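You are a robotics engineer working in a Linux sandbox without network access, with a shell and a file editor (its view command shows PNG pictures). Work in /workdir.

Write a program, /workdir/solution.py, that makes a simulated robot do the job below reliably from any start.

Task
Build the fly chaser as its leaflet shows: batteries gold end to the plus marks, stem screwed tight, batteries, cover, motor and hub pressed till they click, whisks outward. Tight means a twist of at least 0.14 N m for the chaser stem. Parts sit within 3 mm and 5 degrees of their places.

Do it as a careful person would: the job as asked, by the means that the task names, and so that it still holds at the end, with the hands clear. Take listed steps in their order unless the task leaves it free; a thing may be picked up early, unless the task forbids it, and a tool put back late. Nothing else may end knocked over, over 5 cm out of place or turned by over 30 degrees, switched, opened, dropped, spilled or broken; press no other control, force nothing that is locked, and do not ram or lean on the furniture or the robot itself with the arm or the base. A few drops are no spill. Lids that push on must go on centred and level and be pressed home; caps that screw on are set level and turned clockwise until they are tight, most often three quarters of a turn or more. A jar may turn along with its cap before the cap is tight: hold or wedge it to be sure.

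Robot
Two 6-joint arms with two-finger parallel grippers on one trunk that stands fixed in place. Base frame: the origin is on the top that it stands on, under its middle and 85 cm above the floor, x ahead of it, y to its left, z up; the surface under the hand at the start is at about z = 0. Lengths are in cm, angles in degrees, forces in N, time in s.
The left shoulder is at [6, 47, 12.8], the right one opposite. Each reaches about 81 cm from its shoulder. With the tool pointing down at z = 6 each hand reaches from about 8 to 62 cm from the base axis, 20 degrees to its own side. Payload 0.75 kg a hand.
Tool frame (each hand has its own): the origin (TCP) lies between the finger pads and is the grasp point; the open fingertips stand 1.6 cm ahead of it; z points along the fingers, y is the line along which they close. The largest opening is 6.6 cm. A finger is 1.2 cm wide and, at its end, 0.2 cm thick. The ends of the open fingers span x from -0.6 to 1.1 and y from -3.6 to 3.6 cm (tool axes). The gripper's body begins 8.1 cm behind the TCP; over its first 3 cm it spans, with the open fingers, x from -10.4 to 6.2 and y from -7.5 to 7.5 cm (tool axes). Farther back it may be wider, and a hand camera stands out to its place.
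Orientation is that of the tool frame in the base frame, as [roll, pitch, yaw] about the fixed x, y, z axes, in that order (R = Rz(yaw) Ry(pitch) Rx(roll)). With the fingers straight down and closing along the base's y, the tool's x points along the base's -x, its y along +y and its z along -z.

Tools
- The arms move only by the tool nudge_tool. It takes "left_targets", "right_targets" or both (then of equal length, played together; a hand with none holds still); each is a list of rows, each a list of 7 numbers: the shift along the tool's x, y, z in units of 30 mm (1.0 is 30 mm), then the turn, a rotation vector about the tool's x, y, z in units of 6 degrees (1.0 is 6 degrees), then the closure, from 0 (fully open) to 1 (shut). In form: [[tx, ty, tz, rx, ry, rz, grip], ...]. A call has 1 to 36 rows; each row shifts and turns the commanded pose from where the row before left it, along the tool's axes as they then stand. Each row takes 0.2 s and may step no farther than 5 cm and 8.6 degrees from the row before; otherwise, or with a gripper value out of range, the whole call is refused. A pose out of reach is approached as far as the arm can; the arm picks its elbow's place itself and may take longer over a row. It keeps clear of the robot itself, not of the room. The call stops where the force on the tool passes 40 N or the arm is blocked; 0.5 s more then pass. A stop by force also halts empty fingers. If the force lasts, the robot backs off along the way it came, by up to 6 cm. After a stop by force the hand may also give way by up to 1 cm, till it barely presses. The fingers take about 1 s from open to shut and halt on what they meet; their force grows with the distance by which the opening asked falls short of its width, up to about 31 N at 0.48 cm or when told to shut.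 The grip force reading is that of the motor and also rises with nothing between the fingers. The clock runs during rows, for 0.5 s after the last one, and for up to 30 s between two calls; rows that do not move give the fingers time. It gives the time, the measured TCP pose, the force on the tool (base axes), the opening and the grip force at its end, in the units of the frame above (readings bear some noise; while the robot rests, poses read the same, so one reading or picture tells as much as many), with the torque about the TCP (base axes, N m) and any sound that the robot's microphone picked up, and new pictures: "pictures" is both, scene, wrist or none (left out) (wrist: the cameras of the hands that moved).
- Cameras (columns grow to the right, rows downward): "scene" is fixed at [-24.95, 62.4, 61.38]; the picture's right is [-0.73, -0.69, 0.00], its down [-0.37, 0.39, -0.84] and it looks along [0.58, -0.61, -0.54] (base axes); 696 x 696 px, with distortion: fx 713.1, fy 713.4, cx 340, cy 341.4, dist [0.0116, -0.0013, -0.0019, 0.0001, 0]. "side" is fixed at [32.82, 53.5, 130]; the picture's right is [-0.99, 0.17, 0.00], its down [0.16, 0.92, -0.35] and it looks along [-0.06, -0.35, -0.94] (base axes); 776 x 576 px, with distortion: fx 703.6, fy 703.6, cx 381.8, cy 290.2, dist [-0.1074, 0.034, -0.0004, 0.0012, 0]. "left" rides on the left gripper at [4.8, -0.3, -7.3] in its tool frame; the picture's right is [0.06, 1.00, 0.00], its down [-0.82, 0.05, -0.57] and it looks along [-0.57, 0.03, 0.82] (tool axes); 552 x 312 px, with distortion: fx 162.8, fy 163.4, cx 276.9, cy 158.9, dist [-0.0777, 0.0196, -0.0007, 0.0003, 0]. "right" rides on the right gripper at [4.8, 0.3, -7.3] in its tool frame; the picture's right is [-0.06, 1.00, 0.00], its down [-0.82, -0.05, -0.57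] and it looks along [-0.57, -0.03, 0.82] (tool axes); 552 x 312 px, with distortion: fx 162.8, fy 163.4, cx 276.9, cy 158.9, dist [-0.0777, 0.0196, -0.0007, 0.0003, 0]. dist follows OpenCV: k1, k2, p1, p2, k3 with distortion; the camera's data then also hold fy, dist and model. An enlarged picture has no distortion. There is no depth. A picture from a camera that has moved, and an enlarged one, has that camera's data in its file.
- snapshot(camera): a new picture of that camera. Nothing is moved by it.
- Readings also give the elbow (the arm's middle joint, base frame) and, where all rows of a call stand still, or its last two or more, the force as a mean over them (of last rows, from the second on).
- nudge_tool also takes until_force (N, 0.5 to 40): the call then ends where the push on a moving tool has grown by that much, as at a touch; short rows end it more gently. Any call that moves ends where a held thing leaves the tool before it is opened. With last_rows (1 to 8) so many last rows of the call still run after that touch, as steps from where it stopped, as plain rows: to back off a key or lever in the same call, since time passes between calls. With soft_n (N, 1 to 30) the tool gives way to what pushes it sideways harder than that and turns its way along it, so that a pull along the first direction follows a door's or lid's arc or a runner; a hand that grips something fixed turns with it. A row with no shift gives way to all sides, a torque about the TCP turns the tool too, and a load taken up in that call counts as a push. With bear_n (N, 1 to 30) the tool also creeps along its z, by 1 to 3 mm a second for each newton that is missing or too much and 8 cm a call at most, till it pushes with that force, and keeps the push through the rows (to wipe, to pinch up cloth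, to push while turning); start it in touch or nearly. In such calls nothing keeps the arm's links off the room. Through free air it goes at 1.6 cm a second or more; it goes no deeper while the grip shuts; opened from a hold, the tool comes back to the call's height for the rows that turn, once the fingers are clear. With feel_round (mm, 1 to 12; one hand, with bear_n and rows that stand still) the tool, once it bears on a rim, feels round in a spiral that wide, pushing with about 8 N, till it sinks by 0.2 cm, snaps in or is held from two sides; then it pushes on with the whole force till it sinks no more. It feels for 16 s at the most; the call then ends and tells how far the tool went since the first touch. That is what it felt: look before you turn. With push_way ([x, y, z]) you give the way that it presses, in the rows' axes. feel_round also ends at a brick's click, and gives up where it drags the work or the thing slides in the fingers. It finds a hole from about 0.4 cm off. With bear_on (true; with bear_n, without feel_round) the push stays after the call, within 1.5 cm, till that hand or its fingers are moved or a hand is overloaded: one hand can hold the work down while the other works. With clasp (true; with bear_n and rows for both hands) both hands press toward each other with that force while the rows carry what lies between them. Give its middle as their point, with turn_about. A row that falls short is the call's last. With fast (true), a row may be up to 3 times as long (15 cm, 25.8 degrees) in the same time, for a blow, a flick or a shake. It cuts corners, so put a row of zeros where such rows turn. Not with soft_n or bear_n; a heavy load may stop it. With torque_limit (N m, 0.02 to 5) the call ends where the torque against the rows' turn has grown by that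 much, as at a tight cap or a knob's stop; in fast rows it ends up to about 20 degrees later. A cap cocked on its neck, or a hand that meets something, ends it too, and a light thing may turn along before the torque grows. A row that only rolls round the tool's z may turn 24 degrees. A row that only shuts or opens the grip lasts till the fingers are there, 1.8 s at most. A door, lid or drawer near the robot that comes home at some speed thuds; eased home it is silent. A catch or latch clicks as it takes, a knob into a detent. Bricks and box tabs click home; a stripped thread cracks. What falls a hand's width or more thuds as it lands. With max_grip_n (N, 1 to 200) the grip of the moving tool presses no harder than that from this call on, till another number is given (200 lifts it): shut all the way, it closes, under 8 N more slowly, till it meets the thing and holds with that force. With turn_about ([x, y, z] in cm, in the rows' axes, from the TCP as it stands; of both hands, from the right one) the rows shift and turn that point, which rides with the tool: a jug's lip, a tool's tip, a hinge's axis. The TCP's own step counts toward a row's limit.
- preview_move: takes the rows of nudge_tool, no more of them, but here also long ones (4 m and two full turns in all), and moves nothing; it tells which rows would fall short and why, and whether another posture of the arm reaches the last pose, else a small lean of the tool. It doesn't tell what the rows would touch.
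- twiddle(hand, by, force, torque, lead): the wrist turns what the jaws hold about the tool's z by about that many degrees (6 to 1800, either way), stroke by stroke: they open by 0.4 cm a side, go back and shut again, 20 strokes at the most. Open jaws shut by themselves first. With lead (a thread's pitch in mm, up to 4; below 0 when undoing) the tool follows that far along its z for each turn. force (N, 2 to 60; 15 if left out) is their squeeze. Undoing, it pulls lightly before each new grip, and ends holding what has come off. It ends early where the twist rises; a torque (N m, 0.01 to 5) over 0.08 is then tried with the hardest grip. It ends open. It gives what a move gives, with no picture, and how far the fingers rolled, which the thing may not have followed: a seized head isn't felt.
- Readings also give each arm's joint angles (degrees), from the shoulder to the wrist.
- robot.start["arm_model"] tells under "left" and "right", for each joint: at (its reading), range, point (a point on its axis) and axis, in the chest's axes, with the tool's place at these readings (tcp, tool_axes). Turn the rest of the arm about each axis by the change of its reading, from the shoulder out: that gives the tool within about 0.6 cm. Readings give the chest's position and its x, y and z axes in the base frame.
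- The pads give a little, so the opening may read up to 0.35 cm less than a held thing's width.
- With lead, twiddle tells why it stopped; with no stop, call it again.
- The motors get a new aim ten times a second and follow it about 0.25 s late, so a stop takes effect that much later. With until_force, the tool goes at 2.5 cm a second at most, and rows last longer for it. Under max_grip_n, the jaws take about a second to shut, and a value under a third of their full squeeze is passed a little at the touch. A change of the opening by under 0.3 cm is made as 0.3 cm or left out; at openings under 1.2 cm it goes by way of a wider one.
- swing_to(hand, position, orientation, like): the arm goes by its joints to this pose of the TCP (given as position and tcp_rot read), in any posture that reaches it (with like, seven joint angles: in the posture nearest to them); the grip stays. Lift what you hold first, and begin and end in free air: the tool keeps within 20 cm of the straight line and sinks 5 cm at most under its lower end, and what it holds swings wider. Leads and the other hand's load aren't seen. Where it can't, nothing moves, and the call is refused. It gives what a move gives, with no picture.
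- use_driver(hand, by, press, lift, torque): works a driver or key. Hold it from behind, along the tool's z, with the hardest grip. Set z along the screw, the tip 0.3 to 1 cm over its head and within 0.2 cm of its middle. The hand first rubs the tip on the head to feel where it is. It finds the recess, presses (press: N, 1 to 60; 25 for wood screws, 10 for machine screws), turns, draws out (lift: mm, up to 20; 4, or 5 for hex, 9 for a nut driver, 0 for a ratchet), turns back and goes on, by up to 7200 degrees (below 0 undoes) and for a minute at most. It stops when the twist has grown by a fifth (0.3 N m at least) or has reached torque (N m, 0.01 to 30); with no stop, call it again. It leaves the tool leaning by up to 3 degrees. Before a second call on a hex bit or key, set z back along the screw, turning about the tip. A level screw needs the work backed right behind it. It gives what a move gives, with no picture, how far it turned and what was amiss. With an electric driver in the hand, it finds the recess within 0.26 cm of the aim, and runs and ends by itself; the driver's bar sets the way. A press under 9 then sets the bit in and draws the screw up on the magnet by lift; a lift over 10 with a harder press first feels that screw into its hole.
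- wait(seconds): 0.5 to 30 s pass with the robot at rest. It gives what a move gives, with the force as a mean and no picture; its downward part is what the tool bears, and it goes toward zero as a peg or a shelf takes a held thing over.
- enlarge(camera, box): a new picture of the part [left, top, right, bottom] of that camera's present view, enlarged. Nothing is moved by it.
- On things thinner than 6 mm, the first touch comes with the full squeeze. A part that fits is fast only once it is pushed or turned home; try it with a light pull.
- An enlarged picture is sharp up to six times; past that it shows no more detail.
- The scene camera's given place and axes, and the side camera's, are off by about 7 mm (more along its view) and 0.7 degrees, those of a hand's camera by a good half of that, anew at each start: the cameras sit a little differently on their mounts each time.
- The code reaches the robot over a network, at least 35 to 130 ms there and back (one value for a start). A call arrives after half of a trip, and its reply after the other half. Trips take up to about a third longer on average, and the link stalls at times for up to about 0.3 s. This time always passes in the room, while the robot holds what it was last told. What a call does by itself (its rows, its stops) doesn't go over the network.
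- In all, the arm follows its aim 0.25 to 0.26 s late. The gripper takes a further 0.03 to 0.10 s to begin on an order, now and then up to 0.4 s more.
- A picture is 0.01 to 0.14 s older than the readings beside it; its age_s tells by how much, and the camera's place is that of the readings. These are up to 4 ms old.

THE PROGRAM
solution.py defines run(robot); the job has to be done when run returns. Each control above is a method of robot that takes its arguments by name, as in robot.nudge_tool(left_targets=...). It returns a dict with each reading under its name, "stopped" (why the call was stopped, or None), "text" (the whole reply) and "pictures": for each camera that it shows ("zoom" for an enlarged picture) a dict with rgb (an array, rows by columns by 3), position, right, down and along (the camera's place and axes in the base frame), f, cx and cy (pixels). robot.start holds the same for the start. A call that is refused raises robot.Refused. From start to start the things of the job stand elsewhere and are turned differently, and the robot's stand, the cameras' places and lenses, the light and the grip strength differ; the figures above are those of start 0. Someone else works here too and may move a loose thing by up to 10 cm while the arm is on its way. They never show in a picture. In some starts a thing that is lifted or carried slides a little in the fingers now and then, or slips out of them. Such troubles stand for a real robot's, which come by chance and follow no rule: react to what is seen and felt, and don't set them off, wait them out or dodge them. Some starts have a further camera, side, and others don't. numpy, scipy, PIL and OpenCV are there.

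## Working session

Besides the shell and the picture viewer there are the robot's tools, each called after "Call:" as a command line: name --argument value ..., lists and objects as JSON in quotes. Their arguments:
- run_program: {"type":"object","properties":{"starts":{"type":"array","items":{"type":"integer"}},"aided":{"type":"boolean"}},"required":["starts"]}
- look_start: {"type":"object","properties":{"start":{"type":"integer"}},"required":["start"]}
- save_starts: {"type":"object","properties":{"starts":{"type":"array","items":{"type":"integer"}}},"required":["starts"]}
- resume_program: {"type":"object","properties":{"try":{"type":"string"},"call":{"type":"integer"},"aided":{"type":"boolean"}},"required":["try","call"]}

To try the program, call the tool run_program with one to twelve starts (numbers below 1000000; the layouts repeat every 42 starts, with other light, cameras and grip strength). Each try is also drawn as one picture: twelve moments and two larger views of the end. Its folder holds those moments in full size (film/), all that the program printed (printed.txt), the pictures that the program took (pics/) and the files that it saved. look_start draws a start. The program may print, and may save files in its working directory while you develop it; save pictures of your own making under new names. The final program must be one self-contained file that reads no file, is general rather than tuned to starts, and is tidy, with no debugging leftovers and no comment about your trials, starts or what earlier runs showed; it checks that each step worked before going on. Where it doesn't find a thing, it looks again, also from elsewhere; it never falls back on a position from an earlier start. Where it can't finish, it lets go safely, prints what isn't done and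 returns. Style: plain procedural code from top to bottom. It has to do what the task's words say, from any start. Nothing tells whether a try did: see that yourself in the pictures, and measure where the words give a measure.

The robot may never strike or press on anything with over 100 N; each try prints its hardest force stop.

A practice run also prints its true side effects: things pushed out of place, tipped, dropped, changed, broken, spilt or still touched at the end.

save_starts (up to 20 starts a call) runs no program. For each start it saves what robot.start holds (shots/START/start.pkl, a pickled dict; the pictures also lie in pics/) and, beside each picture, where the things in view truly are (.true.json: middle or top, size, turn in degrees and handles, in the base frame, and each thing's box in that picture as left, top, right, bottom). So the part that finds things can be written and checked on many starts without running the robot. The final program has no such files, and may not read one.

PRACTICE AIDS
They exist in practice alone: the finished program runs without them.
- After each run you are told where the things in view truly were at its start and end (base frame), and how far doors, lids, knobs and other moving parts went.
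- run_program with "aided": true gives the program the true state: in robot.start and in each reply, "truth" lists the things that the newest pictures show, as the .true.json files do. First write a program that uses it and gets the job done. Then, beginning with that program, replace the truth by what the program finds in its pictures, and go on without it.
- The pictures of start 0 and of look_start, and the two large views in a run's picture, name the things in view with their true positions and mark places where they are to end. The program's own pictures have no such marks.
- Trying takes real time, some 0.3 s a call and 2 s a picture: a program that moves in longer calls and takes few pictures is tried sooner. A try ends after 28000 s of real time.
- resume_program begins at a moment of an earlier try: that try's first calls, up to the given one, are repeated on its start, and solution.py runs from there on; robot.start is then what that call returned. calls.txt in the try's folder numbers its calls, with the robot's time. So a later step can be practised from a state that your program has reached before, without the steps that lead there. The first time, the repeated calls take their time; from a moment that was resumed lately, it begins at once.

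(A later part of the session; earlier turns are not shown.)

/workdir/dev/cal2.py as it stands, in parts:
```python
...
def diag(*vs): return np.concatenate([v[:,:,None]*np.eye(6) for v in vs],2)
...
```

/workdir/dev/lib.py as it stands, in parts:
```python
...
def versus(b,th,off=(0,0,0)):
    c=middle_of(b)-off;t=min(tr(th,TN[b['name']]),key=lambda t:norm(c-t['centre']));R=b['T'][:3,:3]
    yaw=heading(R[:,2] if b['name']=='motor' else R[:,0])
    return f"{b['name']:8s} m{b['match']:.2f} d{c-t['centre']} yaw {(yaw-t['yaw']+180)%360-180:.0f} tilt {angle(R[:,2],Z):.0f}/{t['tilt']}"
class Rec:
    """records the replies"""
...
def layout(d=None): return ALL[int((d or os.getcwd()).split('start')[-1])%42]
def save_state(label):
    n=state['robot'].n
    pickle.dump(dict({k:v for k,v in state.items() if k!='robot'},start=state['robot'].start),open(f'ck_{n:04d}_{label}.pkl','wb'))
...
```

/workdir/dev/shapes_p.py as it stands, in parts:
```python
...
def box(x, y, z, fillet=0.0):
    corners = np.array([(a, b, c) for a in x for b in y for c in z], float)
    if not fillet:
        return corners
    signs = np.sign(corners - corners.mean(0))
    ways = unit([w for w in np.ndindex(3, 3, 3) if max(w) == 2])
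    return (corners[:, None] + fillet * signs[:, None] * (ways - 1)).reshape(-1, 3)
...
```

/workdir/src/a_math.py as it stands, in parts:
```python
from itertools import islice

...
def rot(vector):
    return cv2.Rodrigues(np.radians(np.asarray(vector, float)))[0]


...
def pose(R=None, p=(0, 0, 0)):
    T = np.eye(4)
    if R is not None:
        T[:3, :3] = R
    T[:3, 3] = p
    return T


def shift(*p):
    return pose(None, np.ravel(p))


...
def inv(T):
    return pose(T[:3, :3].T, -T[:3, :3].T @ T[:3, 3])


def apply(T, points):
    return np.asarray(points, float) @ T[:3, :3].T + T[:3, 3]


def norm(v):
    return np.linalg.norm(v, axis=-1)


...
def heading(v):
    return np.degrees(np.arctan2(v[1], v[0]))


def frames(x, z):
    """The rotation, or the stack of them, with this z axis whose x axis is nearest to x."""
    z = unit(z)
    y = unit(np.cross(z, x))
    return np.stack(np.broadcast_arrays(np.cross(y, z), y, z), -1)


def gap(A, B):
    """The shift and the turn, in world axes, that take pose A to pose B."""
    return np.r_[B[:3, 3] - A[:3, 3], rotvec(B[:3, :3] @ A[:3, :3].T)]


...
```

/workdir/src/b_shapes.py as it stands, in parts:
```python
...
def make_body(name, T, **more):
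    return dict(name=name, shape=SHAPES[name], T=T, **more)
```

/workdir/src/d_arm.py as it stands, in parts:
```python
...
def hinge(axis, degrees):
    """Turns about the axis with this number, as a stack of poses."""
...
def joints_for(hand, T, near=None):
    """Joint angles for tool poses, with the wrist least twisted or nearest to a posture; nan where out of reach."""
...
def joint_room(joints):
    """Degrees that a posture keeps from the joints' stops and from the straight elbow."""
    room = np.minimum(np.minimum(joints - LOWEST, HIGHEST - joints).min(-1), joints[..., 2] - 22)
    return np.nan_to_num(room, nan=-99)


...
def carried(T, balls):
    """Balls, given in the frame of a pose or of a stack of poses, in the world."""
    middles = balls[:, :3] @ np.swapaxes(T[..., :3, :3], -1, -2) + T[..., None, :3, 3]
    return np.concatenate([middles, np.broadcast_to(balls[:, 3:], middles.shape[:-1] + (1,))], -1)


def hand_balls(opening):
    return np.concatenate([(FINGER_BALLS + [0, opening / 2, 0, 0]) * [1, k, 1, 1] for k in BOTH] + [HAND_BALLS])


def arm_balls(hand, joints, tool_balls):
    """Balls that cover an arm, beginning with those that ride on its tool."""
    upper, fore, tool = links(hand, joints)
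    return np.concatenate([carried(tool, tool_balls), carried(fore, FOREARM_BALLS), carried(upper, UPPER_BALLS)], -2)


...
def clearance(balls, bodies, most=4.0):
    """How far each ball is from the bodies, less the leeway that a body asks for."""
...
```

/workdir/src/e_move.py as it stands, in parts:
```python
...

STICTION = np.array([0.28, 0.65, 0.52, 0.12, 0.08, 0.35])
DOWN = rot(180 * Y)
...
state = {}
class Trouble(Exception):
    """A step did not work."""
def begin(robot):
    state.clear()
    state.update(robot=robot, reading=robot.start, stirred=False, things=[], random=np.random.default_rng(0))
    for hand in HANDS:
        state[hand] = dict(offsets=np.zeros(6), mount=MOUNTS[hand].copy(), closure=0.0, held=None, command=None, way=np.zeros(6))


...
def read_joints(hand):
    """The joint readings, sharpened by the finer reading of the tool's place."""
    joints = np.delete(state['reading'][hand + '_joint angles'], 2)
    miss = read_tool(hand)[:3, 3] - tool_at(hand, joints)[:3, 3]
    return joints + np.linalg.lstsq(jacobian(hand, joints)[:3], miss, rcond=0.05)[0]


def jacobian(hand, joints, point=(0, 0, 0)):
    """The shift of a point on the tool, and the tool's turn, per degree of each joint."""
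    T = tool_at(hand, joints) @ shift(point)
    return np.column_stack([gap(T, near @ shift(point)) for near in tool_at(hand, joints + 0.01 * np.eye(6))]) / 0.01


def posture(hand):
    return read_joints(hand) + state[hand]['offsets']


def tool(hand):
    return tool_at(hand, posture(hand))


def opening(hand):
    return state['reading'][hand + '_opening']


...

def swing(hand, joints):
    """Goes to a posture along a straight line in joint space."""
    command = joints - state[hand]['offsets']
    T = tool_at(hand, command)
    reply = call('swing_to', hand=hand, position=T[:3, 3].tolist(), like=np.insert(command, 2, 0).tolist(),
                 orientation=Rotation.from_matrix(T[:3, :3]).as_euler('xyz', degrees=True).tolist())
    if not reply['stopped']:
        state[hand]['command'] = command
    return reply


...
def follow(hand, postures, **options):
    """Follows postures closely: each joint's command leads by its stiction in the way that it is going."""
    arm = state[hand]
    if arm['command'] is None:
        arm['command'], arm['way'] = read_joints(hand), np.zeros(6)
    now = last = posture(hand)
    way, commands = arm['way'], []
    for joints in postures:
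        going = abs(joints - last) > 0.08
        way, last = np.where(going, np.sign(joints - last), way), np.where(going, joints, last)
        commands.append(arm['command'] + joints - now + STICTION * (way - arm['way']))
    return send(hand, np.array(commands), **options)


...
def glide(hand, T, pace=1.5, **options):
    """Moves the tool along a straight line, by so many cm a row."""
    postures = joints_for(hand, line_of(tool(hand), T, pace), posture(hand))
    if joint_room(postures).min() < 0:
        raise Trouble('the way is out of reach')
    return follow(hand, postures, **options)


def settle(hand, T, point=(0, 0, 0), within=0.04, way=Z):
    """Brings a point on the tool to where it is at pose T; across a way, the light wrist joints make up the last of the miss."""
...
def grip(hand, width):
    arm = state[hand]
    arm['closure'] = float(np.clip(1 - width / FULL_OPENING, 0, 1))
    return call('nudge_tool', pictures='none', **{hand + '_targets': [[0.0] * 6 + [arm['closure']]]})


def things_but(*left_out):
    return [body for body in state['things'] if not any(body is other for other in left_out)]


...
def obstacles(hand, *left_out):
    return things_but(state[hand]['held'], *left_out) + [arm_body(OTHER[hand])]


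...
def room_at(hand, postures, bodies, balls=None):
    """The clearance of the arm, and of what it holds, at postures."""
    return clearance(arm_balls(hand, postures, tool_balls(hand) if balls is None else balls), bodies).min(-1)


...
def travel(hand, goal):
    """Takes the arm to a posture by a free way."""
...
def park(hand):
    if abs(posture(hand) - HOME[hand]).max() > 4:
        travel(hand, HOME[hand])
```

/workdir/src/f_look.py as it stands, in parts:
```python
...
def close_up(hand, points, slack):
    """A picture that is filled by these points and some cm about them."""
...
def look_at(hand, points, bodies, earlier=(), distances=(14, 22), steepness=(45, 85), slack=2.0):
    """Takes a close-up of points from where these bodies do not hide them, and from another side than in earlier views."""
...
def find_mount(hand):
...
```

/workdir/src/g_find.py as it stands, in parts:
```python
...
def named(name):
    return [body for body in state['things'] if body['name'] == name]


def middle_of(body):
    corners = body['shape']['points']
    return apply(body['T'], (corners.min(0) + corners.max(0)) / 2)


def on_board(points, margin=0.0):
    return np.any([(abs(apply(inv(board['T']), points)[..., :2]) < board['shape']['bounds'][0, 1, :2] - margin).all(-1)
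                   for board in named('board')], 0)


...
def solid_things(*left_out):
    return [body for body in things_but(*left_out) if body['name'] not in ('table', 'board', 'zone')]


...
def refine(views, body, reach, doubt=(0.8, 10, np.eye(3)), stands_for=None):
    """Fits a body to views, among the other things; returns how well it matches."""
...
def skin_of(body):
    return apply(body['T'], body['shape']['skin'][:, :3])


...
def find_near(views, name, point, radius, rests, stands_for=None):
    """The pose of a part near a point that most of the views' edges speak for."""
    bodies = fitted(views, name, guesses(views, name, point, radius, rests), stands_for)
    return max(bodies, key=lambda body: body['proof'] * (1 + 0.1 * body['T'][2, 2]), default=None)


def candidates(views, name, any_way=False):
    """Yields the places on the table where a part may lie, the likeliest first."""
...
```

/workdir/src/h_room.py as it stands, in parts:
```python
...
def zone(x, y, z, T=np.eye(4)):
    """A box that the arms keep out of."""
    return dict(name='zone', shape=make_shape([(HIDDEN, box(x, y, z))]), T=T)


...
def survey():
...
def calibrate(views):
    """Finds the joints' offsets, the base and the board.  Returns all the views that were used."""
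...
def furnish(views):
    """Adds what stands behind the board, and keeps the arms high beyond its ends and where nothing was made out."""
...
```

```bash
cd /workdir && python3 - <<'E'
s=open('src/e_move.py').read()
s=s.replace("STICTION = np.array([0.28, 0.65, 0.52, 0.12, 0.08, 0.35])","STICTION = np.array([0.24, 0.58, 0.46, 0.12, 0.08, 0.3])")
s=s.replace('''def swing(hand, joints):
    """Goes to a posture along a straight line in joint space."""
    command = joints - state[hand]['offsets']
''','''def sag(hand, joints):
    """How far the arm's weight pulls each joint off its command."""
    return 1.18 * jacobian(hand, joints, -HAND_LENGTH * Z)[2] + 1.05 * jacobian(hand, joints)[2] * [0, 0, 0, 1, 1, 0]


def swing(hand, joints):
    """Goes to a posture along a straight line in joint space."""
    command = joints - state[hand]['offsets'] + sag(hand, joints) + STICTION * np.clip(joints - posture(hand), -1, 1)
''')
s=s.replace("""    if arm['command'] is None:
        arm['command'], arm['way'] = read_joints(hand), np.zeros(6)
    now = last = posture(hand)
""","""    now = last = posture(hand)
    if arm['command'] is None:
        arm['command'] = read_joints(hand)
""")
open('src/e_move.py','w').write(s)
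E
cat > src/i_grasp.py <<'E'


# ---------------------------------------------------------------------------
# Choosing grasps
# ---------------------------------------------------------------------------

def grasps(points, toward, closing, width, beyond, tilts=(0,), cost=0.0, seats=False):
    """A family of grasps about points of a part: the fingers come toward them, leaning by the tilts about the line
    that they close along, and their tips reach beyond them, or less far at a cost."""
    poses, costs = [], []
    for (k, point), tilt, less, side in product(enumerate(points), tilts, (0, 0.3, 0.6), BOTH):
        z, lean = rot(tilt * closing) @ toward, np.radians(abs(tilt))
        R = frames(np.cross(side * closing, z), z)
        depth = (beyond - less - 0.6 * np.sin(lean)) / np.cos(lean)
        if depth > 0.1 and beyond - less > 0.35:
            poses.append(pose(R, point) @ shift(-0.2, 0, min(depth, beyond + 0.2) - 1.58))
            costs.append(cost + 1.5 * k + 4 * less + abs(tilt) / 10)
    return dict(poses=np.array(poses), costs=np.array(costs), width=width, seats=seats)


SOME_TILTS, ALL_TILTS = (0, 12, -12, 24, -24), (0, 12, -12, 24, -24, 36, -36, 48, -48)
GRASPS = dict(
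    base=[grasps([(HOLDER_X + 3.27, 0, 3.6)], -Z, X, 0.28, 0.7, seats=True)],
    battery=[grasps([(0, 0, 0)], -Z, Y, 1.44, 0.8, SOME_TILTS, seats=True),
             grasps([(1.7, 0, 0), (-1.7, 0, 0), (0, 0, 0)], -Z, Y, 1.44, 0.8, ALL_TILTS, 3)] + [
        grasps([(1.8 * k, 0, 0)], -k * X, Y, 1.44, 0.7, SOME_TILTS, 5) for k in BOTH],
    cover=[grasps([(0, 0, 3.3)], -Z, Y, 1.32, 0.75, SOME_TILTS + (36, -36), seats=True)] + [
        grasps([(0, 3.27 * k, 0.8)], Z, Y, 0.2, 0.8, ALL_TILTS, 5) for k in BOTH] + [
        grasps([(1.3 * k, 0, 3.3)], -k * X, Y, 1.32, 0.7, (0,), 5) for k in BOTH],
    stem=[grasps([(0, 0, 10.7)], -Z, Y, 2.18, 1.2, seats=True),
          grasps([(0, 0, 6), (0, 0, 4.5)], -X, Y, 2.18, 1.0, ALL_TILTS, 3)],
    motor=[grasps([(0, 0, 2.9)], -Z, Y, 3.4, 1.2, SOME_TILTS, seats=True),
           grasps([(0, 0, 1.2), (0, 0, 2.2)], -X, Y, 3.4, 1.0, ALL_TILTS, 3)],
    hub=[grasps([(0, 0, 0.85)], -Z, Y, 1.79, 0.65, SOME_TILTS, seats=True),
         grasps([(2.1, 0, 0.8)], Z, Y, 1.44, 0.6, SOME_TILTS, 3)] + [
        grasps([(2.1, 0, 0.8)], k * Y, Z, 1.59, 0.6, SOME_TILTS, 3) for k in BOTH] + [
        grasps([(2.1, 0, 0.8)], -X, closing, 1.5, 0.6, SOME_TILTS, 4) for closing in (Y, Z)],
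    whisk=[grasps([(0, 0, 0.85)], -Z, Y, 1.4, 0.65, SOME_TILTS + (36, -36), seats=True)] + [
        grasps([(3.5, 0, 1), (5, 0, 1), (7, 0, 1)], k * Y, Z, 0.18, 0.7, SOME_TILTS, 3) for k in BOTH] + [
        grasps([(3, 0, 1), (4.5, 0, 1)], k * Z, Y, 1.6, 0.7, SOME_TILTS, 5) for k in BOTH] + [
        grasps([(0, 0, -0.65)], Z, closing, 0.8, 0.5, SOME_TILTS, 3) for closing in (X, Y)])
ROUND = np.arange(0, 360, 12)
ALIKE = dict(base=hinge(2, [0]), battery=hinge(0, ROUND), cover=hinge(2, [0, 180]), stem=hinge(2, ROUND),
             motor=hinge(2, ROUND), hub=hinge(2, [0, 180]), whisk=hinge(2, [0]))
SPARE = (1.8, 0.8)
BACK_OFF = 5.0


def comfort(postures):
    """A cost for postures near the joints' stops or with the wrist straight or much twisted."""
    cost = np.maximum(18 - joint_room(postures), 0) / 4 + np.maximum(35 - abs(postures[..., 4]), 0) / 8
    cost += np.maximum(abs(postures[..., 3]) - 50, 0) / 25 + np.maximum(postures[..., 2] - 125, 0) / 5
    return np.where((joint_room(postures) > 2.5) & (abs(postures[..., 4]) > 12), cost, np.inf)


def work_costs(hand, poses, away, width, bodies, near=0.05):
    """The cost of bringing the tool to each of these poses from the way given, with the fingers so far open."""
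    postures = joints_for(hand, poses)
    cost, balls = comfort(postures), hand_balls(width)
    for far, finger_room, arm_room in ((0, near, 0.6), (BACK_OFF / 2, near, 0.6), (BACK_OFF, 0.5, 0.9)):
        ok = np.flatnonzero(np.isfinite(cost))
        back = poses[ok]
        back[:, :3, 3] += far * np.broadcast_to(away, (len(poses), 3))[ok]
        joints = joints_for(hand, back, postures[ok])
        cost[ok] += np.where(abs(joints - postures[ok]).max(1) < 35, comfort(joints) / 3, np.inf)
        joints, ok = joints[np.isfinite(cost[ok])], ok[np.isfinite(cost[ok])]
        if len(ok):
            room = clearance(arm_balls(hand, joints, balls), bodies)
            fingers, arm = room[:, :FINGERS].min(1), room[:, FINGERS:].min(1)
            tight = 6 * np.maximum(0.25 - fingers, 0) + np.maximum(2.5 - arm, 0)
            cost[ok] += np.where((fingers > finger_room) & (arm > arm_room), tight, np.inf)
    return cost


def pick_costs(hand, body, family):
    """For each grasp of a family, the least cost of taking a lying part with it, the tool's pose, and the opening."""
    poses = body['T'] @ ALIKE[body['name']][:, None] @ family['poses']
    flat = poses.reshape(-1, 4, 4)
    steep = np.flatnonzero((flat[:, 2, 2] < -0.6) & (abs(flat[:, 2, 1]) < 0.45))
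    costs, widths = np.full(len(flat), np.inf), np.zeros(len(flat))
    for extra, spare in enumerate(SPARE):
        width, tried = min(family['width'] + spare, FULL_OPENING), steep[np.isinf(costs[steep])]
        costs[tried] = work_costs(hand, flat[tried], -flat[tried, :3, 2], width, things_but(body))
        costs[tried] += 3 * extra + 10 * abs(flat[tried, 2, 1]) + state['random'].uniform(0, state['doubt'], len(tried))
        widths[tried] = width
    best = costs.reshape(poses.shape[:2]).argmin(0) * poses.shape[1] + np.arange(poses.shape[1])
    return costs[best], flat[best], widths[best]


def seat_costs(hand, body, goals, in_hands, width):
    """For each way of holding a part, the least cost of setting it at one of the goals, and that goal."""
    goals = (np.array(goals)[:, None] @ ALIKE[body['name']]).reshape(-1, 4, 4)
    poses = goals[:, None] @ np.linalg.inv(in_hands)
    flat = poses.reshape(-1, 4, 4)
    costs = np.full(len(flat), np.inf)
    level = np.flatnonzero((abs(flat[:, 2, 1]) < 0.2) & (flat[:, 2, 2] < -0.5))
    costs[level] = work_costs(hand, flat[level], Z, width + 0.5, things_but(body), -0.12) + 20 * abs(flat[level, 2, 1])
    costs[level] += abs(joints_for(hand, flat[level])[:, 5]) / 120
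    costs = costs.reshape(poses.shape[:2])
    return costs.min(0), goals[costs.argmin(0)]


def direct_plan(body, goals):
    """The best way for one hand to take a part and set it in its place; None if there is none."""
    plans = []
    for hand, family in product(HANDS, GRASPS[body['name']]):
        if family['seats']:
            costs, poses, widths = pick_costs(hand, body, family)
            ok = np.flatnonzero(np.isfinite(costs))
            if len(ok):
                costs[ok] += family['costs'][ok] + seat_costs(hand, body, goals, np.linalg.inv(family['poses'][ok]), family['width'])[0]
                k = costs.argmin()
                plans.append(dict(hand=hand, cost=costs[k], grasp=inv(body['T']) @ poses[k], open=widths[k], width=family['width']))
    return min((plan for plan in plans if np.isfinite(plan['cost'])), key=lambda plan: plan['cost'], default=None)
E
sed -i 's/from itertools import islice/from itertools import islice, product/' src/a_math.py
sed -i "s/stirred=False, things=\[\]/stirred=False, doubt=0.0, things=[]/" src/e_move.py
cat > src/j_hold.py <<'E'


# ---------------------------------------------------------------------------
# Taking and holding parts
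# ---------------------------------------------------------------------------

def viewers(point):
    """The hands, first the one whose shoulder is nearer to a point."""
    return sorted(HANDS, key=lambda hand: norm(SHOULDER[hand] - point))


def inspect(body, hand=None, rests=None):
    """Looks at a lying part closely from two sides and finds its pose afresh.  Returns the views, or None if it is not there."""
    hand, views = hand or viewers(middle_of(body))[0], []
    park(OTHER[hand])
    grip(hand, FULL_OPENING)
    size = np.ptp(body['shape']['points'], axis=0).max()
    for _ in range(2):
        views.append(look_at(hand, skin_of(body), solid_things(body), views, (12 + 0.6 * size, 18 + 0.6 * size)))
    found = find_near(views, body['name'], middle_of(body), 2.0, rests or PARTS[body['name']]['rests'], body)
    if found is None or refine(views, found, 7, stands_for=body) < 0.42:
        return None
    body.update(found)
    return views


def approach(hand, T, away):
    """Travels to where the tool can glide to a pose against a way, as near to it as there is room for."""
    goal = joints_for(hand, T)
    postures = joints_for(hand, np.array([shift(far * away) @ T for far in BACK_OFF + np.arange(0, 9, 2)]), goal)
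    postures = postures[np.cumprod((joint_room(postures) > 1) & (abs(postures - goal).max(1) < 60)) > 0]
    if not len(postures):
        raise Trouble('the place is out of reach')
    room = room_at(hand, postures, obstacles(hand))
    travel(hand, postures[np.argmax(np.minimum(room, 2.2) - 0.03 * np.arange(len(room)))])


def withdraw(hand, away, least=BACK_OFF):
    """Glides along a way till the arm has room about it."""
    T = tool(hand)
    poses = np.array([shift(far * away) @ T for far in least + np.arange(-3, 9, 1.5)])
    postures = joints_for(hand, poses, posture(hand))
    keep = np.cumprod((joint_room(postures) > 1) & (abs(postures - posture(hand)).max(1) < 60)) > 0
    if keep.any():
        room = np.minimum(room_at(hand, postures[keep], obstacles(hand)), 2.2)
        glide(hand, poses[np.argmax(room - 0.03 * abs(np.arange(len(room)) - 2))], 1.2)


def take(body, plan, views):
    """Closes a hand about a part, having checked on the way in that it lies where it was seen."""
    hand = plan['hand']
    grip(hand, plan['open'])
    T = body['T'] @ plan['grasp']
    approach(hand, T, -T[:3, 2])
    glide(hand, T @ shift(-3 * Z))
    view = close_up(hand, skin_of(body), 1.0)
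    check = dict(body)
    if refine([view], check, 24, (0.15, 1.5), body) < 0.35 or norm(gap(body['T'], check['T'])[:3]) > 0.6:
        raise Trouble(f"the {body['name']} is not where it was seen")
    print('   hover',round(check['match'],2),gap(body['T'],check['T']))
    T = check['T'] @ plan['grasp']
    glide(hand, T @ shift(-1.2 * Z), 0.6)
    settle(hand, T @ shift(-1.2 * Z), within=0.08, way=T[:3, 2])
    glide(hand, T, 0.4)
    print('   at',gap(T,tool(hand)))
    grip(hand, 0)
    print('   shut',opening(hand),state['reading'][hand+'_grip_force'])
    if not -0.55 < opening(hand) - plan['width'] < 0.35:
        raise Trouble(f"the fingers missed the {body['name']}")
    body.update(in_hand=inv(tool(hand)) @ check['T'], width=plan['width'])
    state[hand]['held'] = body


def measure_held(hand, views=()):
    """Finds how the part sits in the fingers."""
    body, T = state[hand]['held'], tool(hand)
    views = [close_up(hand, skin_of(body), 0.8), *views]
    before = body['T']
    for reach in (30, 10):
        match = refine(views, body, reach, ((0.3, 0.1, 0.3), (2, 6, 2), T[:3, :3]))
    print('   held',round(match,2),gap(inv(T)@before,inv(T)@body['T']),np.sqrt(np.diag(body['cov'])))
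    body['in_hand'] = inv(tool(hand)) @ body['T']
    return views


def let_go(hand, spare=0.9):
    body = state[hand]['held']
    state[hand]['held'] = None
    grip(hand, opening(hand) + spare)
    return body


def bring(hand, goal, height):
    """Brings the held part to a height over its goal."""
    body = state[hand]['held']
    cost, goals = seat_costs(hand, body, [goal], body['in_hand'][None], body['width'])
    if np.isinf(cost[0]):
        raise Trouble(f"the {body['name']} cannot be set in place as it is held")
    approach(hand, shift(height * Z) @ goals[0] @ inv(body['in_hand']), Z)
    return goals[0]
E
cat > src/k_job.py <<'E'


# ---------------------------------------------------------------------------
# The job
# ---------------------------------------------------------------------------

def take_stock():
    fixed = [make_body('table', np.eye(4)), make_body('trunk', np.eye(4))]
    unknown = [zone((0, 90), 90, (0, 15)), zone((44, 90), 90, (0, 24)), zone((50, 90), 90, (0, 28))]
    state['things'] = fixed + unknown
    for hand in HANDS:
        park(hand)
        find_mount(hand)
    views = calibrate(survey())
    state['things'] += furnish(views)
    for name in ('whisk', 'whisk', 'battery', 'battery', 'motor', 'hub', 'cover', 'stem'):
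        state['things'] += islice(candidates(views, name), 1)
    state['things'] = things_but(*unknown)


def base_spots(base):
    """Poses for the base, flat on the board or the table and clear of the other things, the handiest first."""
    board, others, spots = named('board')[0], solid_things(base), []
    foot = np.c_[box(7.3, 4.5, (0, 0))[::2], np.zeros(4)]
    outline = np.linspace(foot, foot[[1, 3, 0, 2]], 6).reshape(-1, 4)
    for x, y, yaw in product(np.arange(13, 34, 1.0), np.arange(-12, 13, 1.5), (-90, 90, -70, 70, -110, 110)):
        T = pose(rot(yaw * Z), (x, y, 0))
        rim = carried(T, outline)
        if on_board(rim[:, :3], 0.3).all():
            T, rim = shift(BOARD_Z * Z) @ T, rim + [0, 0, BOARD_Z, 0]
        elif on_board(rim[:, :3], -1.0).any():
            continue
        room = clearance(rim + [0, 0, 1.0, 0], others, 7).min()
        cradles = clearance(rim + [0, 0, 0.95, 0], [board]).min() if T[2, 3] else 1
        reach = [norm((apply(T, STUD_X * X) - SHOULDER[hand])[:2]) for hand in HANDS]
        if room > 1.5 and cradles > 0.9:
            spots.append((7 - room + np.maximum(np.subtract(reach, 49), 0).sum() / 2 + abs(abs(yaw) - 90) / 20 + 0.3 * max(18 - x, 0), T))
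    return sorted(spots, key=lambda spot: spot[0])
E
cat > solution.py <<'E'
exec(open('/workdir/dev/lib.py').read())
def run(robot):
    begin(Rec(robot));th=layout()
    take_stock();save_state('stock')
    for b in state['things']:
        if b['name'] in PARTS:print(versus(b,th))
    base=named('base')[0];S=base_spots(base);print([(round(c,1),T[:3,3],round(heading(T[:3,0]))) for c,T in S[:3]])
    V=inspect(base);print(versus(base,th))
    plan=direct_plan(base,[S[0][1]]);print(plan['hand'],plan['cost']);h=plan['hand']
    take(base,plan,V);withdraw(h,Z);measure_held(h)
    g=bring(h,S[0][1],0);measure_held(h);save_state('over')
    T=g@inv(base['in_hand']);glide(h,shift(0,0,1)@T);settle(h,shift(0,0,1)@T,within=.15)
    for z in(.6,.3,0,-.3,-.6):
        r=glide(h,shift(0,0,z)@T,.2);print(z,gap(T,tool(h))[:3],r[h+'_force'])
    let_go(h);withdraw(h,Z);inspect(base,h);print(gap(g,base['T']));save_state('based')
E
```

```text
(no output)
```

Call:
run_program --starts '[0]' --aided true

```text
start 0: the program crashed; ended at 120 s after 113 calls; force stops 0; side effects: none; picture: runs/018_start0/film.png
truly, at the start (base frame, cm): fly chaser base middle [23.0, -0.1, 2.8], turned -18.0 degrees; pink fly whisk middle [33.4, 30.1, 2.0], turned 146.0 degrees; pink fly whisk middle [40.5, 15.7, 2.3], turned 116.0 degrees; chaser battery middle [23.0, 29.3, 1.5], turned 61.0 degrees; chaser battery middle [48.8, 34.0, 0.7], turned 117.0 degrees; battery cover middle [21.6, -14.0, 2.8], turned -156.0 degrees; chaser stem middle [37.7, -14.0, 7.5], turned 90.0 degrees; motor head middle [46.2, -15.2, 1.6], turned 20.0 degrees; red rotor hub middle [29.5, -22.5, 1.6], turned -155.0 degrees; market dial scale pan middle [58.4, 22.7, 20.3], slid to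 0.0 (shut 0.0, open 1.6); small parts board middle [32.2, 1.0, 1.6], turned -90.0 degrees; fly chaser leaflet middle [58.0, -9.5, 13.3], turned -90.0 degrees; market dial scale middle [58.0, 22.7, 8.5], turned -94.0 degrees; cookie can lid middle [26.5, 38.5, 0.2], turned 90.0 degrees; label printer print button middle [51.0, 39.5, 7.8], slid to -0.0 (shut 0.0, open 0.2); order card middle [28.0, -37.0, 0.0], turned -90.0 degrees
truly, at the end (base frame, cm): fly chaser base middle [23.0, -0.1, 2.8], turned -18.0 degrees; pink fly whisk middle [33.4, 30.1, 2.0], turned 146.0 degrees; pink fly whisk middle [40.5, 15.7, 2.3], turned 116.0 degrees; chaser battery middle [23.0, 29.3, 1.5], turned 61.0 degrees; chaser battery middle [48.8, 34.0, 0.7], turned 117.0 degrees; battery cover middle [21.6, -14.0, 2.8], turned -156.0 degrees; chaser stem middle [37.7, -14.0, 7.5], turned 90.0 degrees; motor head middle [46.2, -15.2, 1.6], turned 20.0 degrees; red rotor hub middle [29.5, -22.5, 1.6], turned -155.0 degrees; small parts board middle [32.2, 1.0, 1.6], turned -90.0 degrees; market dial scale pan middle [58.4, 22.7, 20.3], slid to 0.0 (shut 0.0, open 1.6); cookie can lid middle [26.5, 38.5, 0.2], turned 90.0 degrees; market dial scale middle [58.0, 22.7, 8.5], turned -94.0 degrees; label printer print button middle [51.0, 39.5, 7.8], slid to -0.0 (shut 0.0, open 0.2); fly chaser leaflet middle [58.0, -9.5, 13.3], turned -90.0 degrees; empty cookie can middle [27.0, 49.0, 5.0], turned 90.0 degrees
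truly, parts that move: market dial scale pan slides from 0 (shut) to 16 (open) mm: 0 at the start, 0 to 0 on the way, 0 at the end; label printer print button slides from 0 (shut) to 2 (open) mm: -0 at the start, -0 to -0 on the way, -0 at the end; label printer roll cover turns from 0 (shut) to 100 (open) degrees: -0 at the start, -0 to -0 on the way, -0 at the end; impulse bag sealer press arm turns from -24 (shut) to 0 (open) degrees: -24 at the start, -24 to -24 on the way, -24 at the end; impulse bag sealer film dial turns from 0 (shut) to 90 (open) degrees: 0 at the start, 0 to 0 on the way, 0 at the end
cal 41 [ 3.  2.  2.  5.  2. 10.  2.  2.  3.  1.  4.  2.  3. 10.  3.  1.  4.  6.  5.  5.  3.  6.  2.  5. 12.  4.  6.  5.  3.  1.  1.  5. 12.  1.  6.  1.  3.  1.  1.  4. 10.] [-1.23 -0.1  -0.32  2.7   1.41 -2.27] [ 0.91 -0.17  0.18 -1.99 -0.42 -0.05]
base     m0.74 d[-0.07 -0.06 -0.1 ] yaw 0 tilt 2/2
whisk    m0.74 d[-0.32 -0.08  0.27] yaw 0 tilt 91/90
whisk    m0.87 d[-0.25  0.02  0.12] yaw 1 tilt 2/1
battery  m0.85 d[-0.29 -0.09  0.21] yaw 0 tilt 6/11
battery  m0.73 d[-0.36  0.07  0.2 ] yaw 2 tilt 4/6
motor    m0.75 d[-0.08 -0.    0.13] yaw 90 tilt 90/90
hub      m0.62 d[-0.04 -0.05  0.15] yaw 1 tilt 1/0
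cover    m0.71 d[-0.01 -0.14  0.  ] yaw -180 tilt 0/0
stem     m0.64 d[-0.09 -0.01  0.1 ] yaw -83 tilt 0/0
[(np.float64(2.1), array([26. ,  6. ,  0.8]), -90), (np.float64(2.3), array([26. ,  4.5,  0.8]), -90), (np.float64(2.5), array([27. ,  6. ,  0.8]), -90)]
base     m0.78 d[-0.1  -0.05  0.04] yaw 0 tilt 2/2
left 0.8429128381254826
Traceback (most recent call last):
  File "solution.py", line 10, in run
    take(base,plan,V);withdraw(h,Z);measure_held(h)
    ~~~~^^^^^^^^^^^^^
  File "/workdir/src/j_hold.py", line 54, in take
    approach(hand, T, -T[:3, 2])
    ~~~~~~~~^^^^^^^^^^^^^^^^^^^^
  File "/workdir/src/j_hold.py", line 35, in approach
    travel(hand, postures[np.argmax(np.minimum(room, 2.2) - 0.03 * np.arange(len(room)))])
    ~~~~~~^^^^^^^^^^^^^^^^^^^^^^^^^^^^^^^^^^^^^^^^^^^^^^^^^^^^^^^^^^^^^^^^^^^^^^^^^^^^^^^^
  File "/workdir/src/e_move.py", line 212, in travel
    if swing(hand, joints)['stopped']:
       ~~~~~^^^^^^^^^^^^^^
  File "/workdir/src/e_move.py", line 78, in swing
    reply = call('swing_to', hand=hand, position=T[:3, 3].tolist(), like=np.insert(command, 2, 0).tolist(),
  File "/workdir/src/e_move.py", line 57, in call
    reply = getattr(state['robot'], control)(**arguments)
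  File "<string>", line 60, in c
Refused: it found no way there; nothing moved
```

```bash
cd /workdir; ls; wc -l src/*.py dev/*.py; cat src/a_math.py src/b_shapes.py
```

```text
dev
pics
runs
shots
solution.py
src
start0
    82 src/a_math.py
   139 src/b_shapes.py
   259 src/c_fit.py
   121 src/d_arm.py
   218 src/e_move.py
   159 src/f_look.py
   142 src/g_find.py
    95 src/h_room.py
   114 src/i_grasp.py
   100 src/j_hold.py
    38 src/k_job.py
    15 dev/c1.py
    15 dev/c2.py
    19 dev/c3.py
    15 dev/c4.py
    21 dev/cal1.py
    30 dev/cal2.py
    27 dev/cal3.py
    17 dev/crop.py
    13 dev/fr1.py
     6 dev/g1.py
    41 dev/g2.py
    99 dev/k0.py
    92 dev/lib.py
    33 dev/m_base.py
    55 dev/m_finger.py
    62 dev/m_parts.py
    47 dev/m_room.py
    35 dev/m_whisk.py
    17 dev/mont.py
     7 dev/p1.py
    18 dev/sag.py
    81 dev/shapes_p.py
    23 dev/t1.py
    20 dev/tab.py
    22 dev/tab2.py
  2297 total
from itertools import islice, product

import cv2
import numpy as np
from scipy.sparse.csgraph import dijkstra
from scipy.spatial import ConvexHull
from scipy.spatial.distance import cdist
from scipy.spatial.transform import Rotation

# ---------------------------------------------------------------------------
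# Poses are 4 x 4 matrices; lengths are in cm and angles in degrees.
# ---------------------------------------------------------------------------

X, Y, Z = np.eye(3)


def rot(vector):
    return cv2.Rodrigues(np.radians(np.asarray(vector, float)))[0]


def rotvec(R):
    return np.degrees(Rotation.from_matrix(R[:3, :3]).as_rotvec())


def pose(R=None, p=(0, 0, 0)):
    T = np.eye(4)
    if R is not None:
        T[:3, :3] = R
    T[:3, 3] = p
    return T


def shift(*p):
    return pose(None, np.ravel(p))


def turn(vector):
    return pose(rot(vector))


def inv(T):
    return pose(T[:3, :3].T, -T[:3, :3].T @ T[:3, 3])


def apply(T, points):
    return np.asarray(points, float) @ T[:3, :3].T + T[:3, 3]


def norm(v):
    return np.linalg.norm(v, axis=-1)


def unit(v):
    return np.asarray(v, float) / (norm(v)[..., None] + 1e-12)


def angle(a, b):
    return np.degrees(np.arccos(np.clip(unit(a) @ unit(b), -1, 1)))


def heading(v):
    return np.degrees(np.arctan2(v[1], v[0]))


def frames(x, z):
    """The rotation, or the stack of them, with this z axis whose x axis is nearest to x."""
    z = unit(z)
    y = unit(np.cross(z, x))
    return np.stack(np.broadcast_arrays(np.cross(y, z), y, z), -1)


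def gap(A, B):
    """The shift and the turn, in world axes, that take pose A to pose B."""
    return np.r_[B[:3, 3] - A[:3, 3], rotvec(B[:3, :3] @ A[:3, :3].T)]


def moved(T, step):
    return pose(rot(step[3:]) @ T[:3, :3], T[:3, 3] + step[:3])


def ramp(v, low, high):
    return np.clip((v - low) / (high - low), 0, 1)


# ---------------------------------------------------------------------------
# Shapes: sets of painted convex solids.  Parts are drawn as they sit in the finished chaser.
# ---------------------------------------------------------------------------

NOTHING, HIDDEN, TEAL, RED, PINK, BLUE, GOLD, BLACK, WHITE, WOOD, HOLE, STEEL, GREEN, PAINTS = range(14)
PLAIN = (TEAL, RED, PINK, BLUE, BLACK, GREEN)
BOTH = (-1, 1)


def box(x, y, z, fillet=0.0):
    """The corners of a box; a single number stands for the span from minus it to it."""
    x, y, z = ((-v, v) if np.isscalar(v) else v for v in (x, y, z))
    corners = np.array([(a, b, c) for a in x for b in y for c in z], float)
    if not fillet:
        return corners
    signs = np.sign(corners - corners.mean(0))
    ways = unit([w for w in np.ndindex(3, 3, 3) if max(w) == 2 and sum(w) != 3])
    return (corners[:, None] + fillet * signs[:, None] * (ways - 1)).reshape(-1, 3)


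def lathe(profile, at=(0, 0), n=32):
    """The corners of a round solid about z, from pairs of radius and height."""
    a = np.arange(n) * 2 * np.pi / n
    return np.array([(at[0] + r * c, at[1] + r * s, z) for r, z in profile for c, s in zip(np.cos(a), np.sin(a))])


def along_x(corners):
    return corners[:, [2, 0, 1]]


def make_shape(solids):
    points, edges, sides, planes, balls = [], [], [], [], []
    for paint, corners in solids:
        hull = ConvexHull(corners)
        face, k = np.nonzero(hull.neighbors > np.arange(len(hull.neighbors))[:, None])
        normals = hull.equations[np.c_[face, hull.neighbors[face, k]], :3]
        bent = np.sum(normals[:, 0] * normals[:, 1], 1) < 0.99999
        edges.append(hull.simplices[face[:, None], (k[:, None] + [1, 2]) % 3][bent] + sum(map(len, points)))
        sides.append(normals[bent])
        points.append(corners)
        planes.append(np.unique(hull.equations.round(5), axis=0).astype(np.float32))
        middle = (corners.min(0) + corners.max(0)) / 2
        balls.append([*middle, norm(corners - middle).max()])
    bounds = np.array([(corners.min(0), corners.max(0)) for corners in points], np.float32)
    points, edges, sides = map(np.concatenate, (points, edges, sides))
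    skin = np.linspace(*points[edges.T], 16).reshape(-1, 3)
    skin = skin[np.unique(np.floor(skin / 1.1), axis=0, return_index=True)[1]]
    return dict(points=points, edges=edges, sides=sides, planes=planes, skin=np.c_[skin, np.full(len(skin), 0.3)],
                sharp=np.sum(sides[:, 0] * sides[:, 1], 1) < 0.75, balls=np.array(balls), bounds=bounds,
                paint=np.array([paint for paint, _ in solids]))


HOLDER_X, CELL_Y, STUD_X, DECK_Z, BOARD_Z = -3.0, 1.61, 4.68, 2.19, 0.8
SOCKET_X = 1.99


def base_solids():
    deck, stud = DECK_Z, (STUD_X, 0)
    solids = [(TEAL, box(7.3, 4.48, (0, deck), 0.26)),
              (BLACK, box((-6.3, 0.3), 2.71, (deck - 0.1, deck + 0.01))),
              (BLACK, lathe([(1.41, deck), (1.41, 2.44), (1.36, 2.49)], stud)),
              (STEEL, lathe([(0.375, 2.49), (0.375, 3.73), (0.275, 3.85)], stud, 16))]
    for j in BOTH:
        y = j * CELL_Y
        solids += [(BLACK, box((HOLDER_X + j * 3.13, HOLDER_X + j * 3.41), 3.0, (deck, 4.2))),
                   (GOLD, box((-2.88, -0.36), (y - 0.675, y + 0.675), (deck, deck + 0.02)))]
        for k in BOTH:
            clip = (HOLDER_X + k * 1.5, HOLDER_X + k * 2.1)
            solids += [(BLACK, box((HOLDER_X + k * 1.22, HOLDER_X + k * 3.41), (j * 2.72, j * 3.0), (deck, 4.2))),
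                       (BLACK, box(clip, (y - 0.8, y + 0.8), (deck, deck + 0.37))),
                       (STEEL, box((HOLDER_X + k * 2.67, HOLDER_X + k * 3.1), (y - 0.37, y + 0.37), (deck + 0.3, 3.76)))]
            solids += [(BLACK, box(clip, (y + i * 0.8, y + i * 0.95), (deck, deck + 1.2))) for i in BOTH]
    return solids


def hub_solids():
    solids = [(RED, lathe([(0.895, 0), (0.895, 1.59)])), (RED, box(2.0, 0.5, (0, 1.589))),
              (HOLE, lathe([(0.36, -0.005), (0.36, 1.595)], n=16))]
    for k in BOTH:
        solids += [(RED, box((k * 1.27, k * 2.7), 0.72, (0, 1.59))),
                   (HOLE, box((k * SOCKET_X - 0.415, k * SOCKET_X + 0.415), 0.415, (0.4, 1.595)))]
    return solids


def whisk_solids():
    rim = [(0.8, 0.51), (9.8, 1.39), (13.27, 1.23), (13.75, 1.03), (13.95, 0.55)]
    return [(BLACK, box(0.8, 0.7, (0, 1.6), 0.12)), (BLACK, box(0.4, 0.4, (-1.21, 0.2), 0.1)),
            (PINK, np.array([(x, k * y, z) for x, y in rim for k in BOTH for z in (0.91, 1.09)]))] + [
        (STEEL, lathe([(r, 1.04), (r, 1.1)], (x, 0), 20)) for x, r in ((6.9, 0.59), (9.41, 0.79), (12.12, 0.89))]


def board_solids():
    solids = [(WOOD, box(11.45, 31, (0, BOARD_Z))), (WOOD, box((-2.2, 8.7), (18.15, 18.85), (BOARD_Z, 3.08)))]
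    solids += [(WOOD, box((x - 0.68, x + 0.68), (27.37, 28.73), (BOARD_Z, 2.1))) for x in (0.03, 6.52)]
    for y in CRADLES:
        solids += [(WOOD, box((-8.35, -6.35), (y - 0.2, y + 0.2), (BOARD_Z, 1.1)))]
        solids += [(WOOD, box((-7.35 + k * 0.75, -7.35 + k * 1.0), (y - 0.2, y + 0.2), (BOARD_Z, 1.9))) for k in BOTH]
    return solids


def finger_solids(opening, paint):
    """The two fingers in the tool frame: first their wedges, then their heels."""
    wedge = np.array([(x, y, z) for x, z, ys in ((-0.1, 1.55, (0, 0.08)), (0.93, 1.47, (0, 0.08)),
                                                 (-1.78, -3, (0.46, 1.97)), (1.83, -3, (0.46, 1.97))) for y in ys])
    heel = np.array([(x, y, z) for x, z, out in ((-1.78, -3, 2.0), (1.9, -2.9, 2.3), (2.55, -3.9, 2.6), (2.75, -5, 2.8),
                                                 (1.9, -8, 3.4), (-1.6, -8, 3.2), (-2.7, -5, 2.8)) for y in (0.46, out)])
    return [(tint, (corners + [0, opening / 2, 0]) * [1, k, 1]) for tint, corners in ((paint, wedge), (HIDDEN, heel)) for k in BOTH]


CRADLES = (14.3, 17.9, 23.3, 26.9)
SHAPES = {name: make_shape(solids) for name, solids in dict(
    base=base_solids(),
    battery=[(BLUE, along_x(lathe([(0.64, -2.5), (0.72, -2.42), (0.72, 0.66)], n=24))),
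             (GOLD, along_x(lathe([(0.72, 0.66), (0.72, 2.28), (0.64, 2.36)], n=24))),
             (GOLD, along_x(lathe([(0.27, 2.36), (0.27, 2.5)], n=12)))],
    cover=[(WHITE, box(3.75, 3.37, (0, 2.31))), (WHITE, box(2.01, 0.66, (2.0, 3.86), 0.15))],
    stem=[(STEEL, lathe([(1.09, 0), (1.09, 12)])), (STEEL, lathe([(0.595, 12), (0.595, 13.2), (0.45, 13.4)], n=20))],
    motor=[(TEAL, lathe([(1.63, 0), (1.7, 0.07), (1.7, 2.98)])), (WHITE, lathe([(1.705, 2.98), (1.705, 3.6)])),
           (TEAL, lathe([(1.7, 3.6), (1.7, 4.13), (1.46, 4.48)])), (HOLE, lathe([(0.64, -0.005), (0.64, 1)], n=20)),
           (STEEL, lathe([(0.25, 4.48), (0.25, 5.53), (0.15, 5.68)], n=12))],
    hub=hub_solids(),
    whisk=whisk_solids(),
    board=board_solids(),
    leaflet=[(WHITE, np.array([(x + d, y, z) for x, z in ((-9.6, 0.75), (4.7, 26.5)) for y in (-21, 21) for d in (0, 0.15)]))],
    scale=[(GREEN, box((-6.9, 8.6), 8.25, (0, 17), 1.0)), (STEEL, box((-8.9, 10.0), 9.9, (19.9, 20.3))),
           (WHITE, along_x(lathe([(7.6, -8.3), (7.6, -6.8)], (0, 8.5))))],
    printer=[(BLACK, box((-9.4, 5.7), 5.9, (0, 7.7), 0.3)), (BLACK, box((-15.7, -9.4), 3.95, (0, 3.05), 0.3)),
             (BLACK, box((-3.75, 5.7), 5.9, (7.7, 10.6), 0.6)), (WHITE, lathe([(1, 7.7), (1, 7.95)], (-7.3, -2.5), 12))],
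    table=[(HIDDEN, box(150, 150, (-5, 0)))],
    trunk=[(HIDDEN, lathe([(5.6, 0), (5.6, 8)], n=12)),
           (HIDDEN, np.r_[lathe([(3, 8)], n=8), lathe([(3, 60)], (-18, 0), 8)])] + [
        (HIDDEN, lathe(profile, (6, 47 * k), 12)) for k in BOTH for profile in ([(11, 0), (11, 1)], [(7, 0), (7, 8), (5, 16)])],
).items()}


def make_body(name, T, **more):
    return dict(name=name, shape=SHAPES[name], T=T, **more)
```

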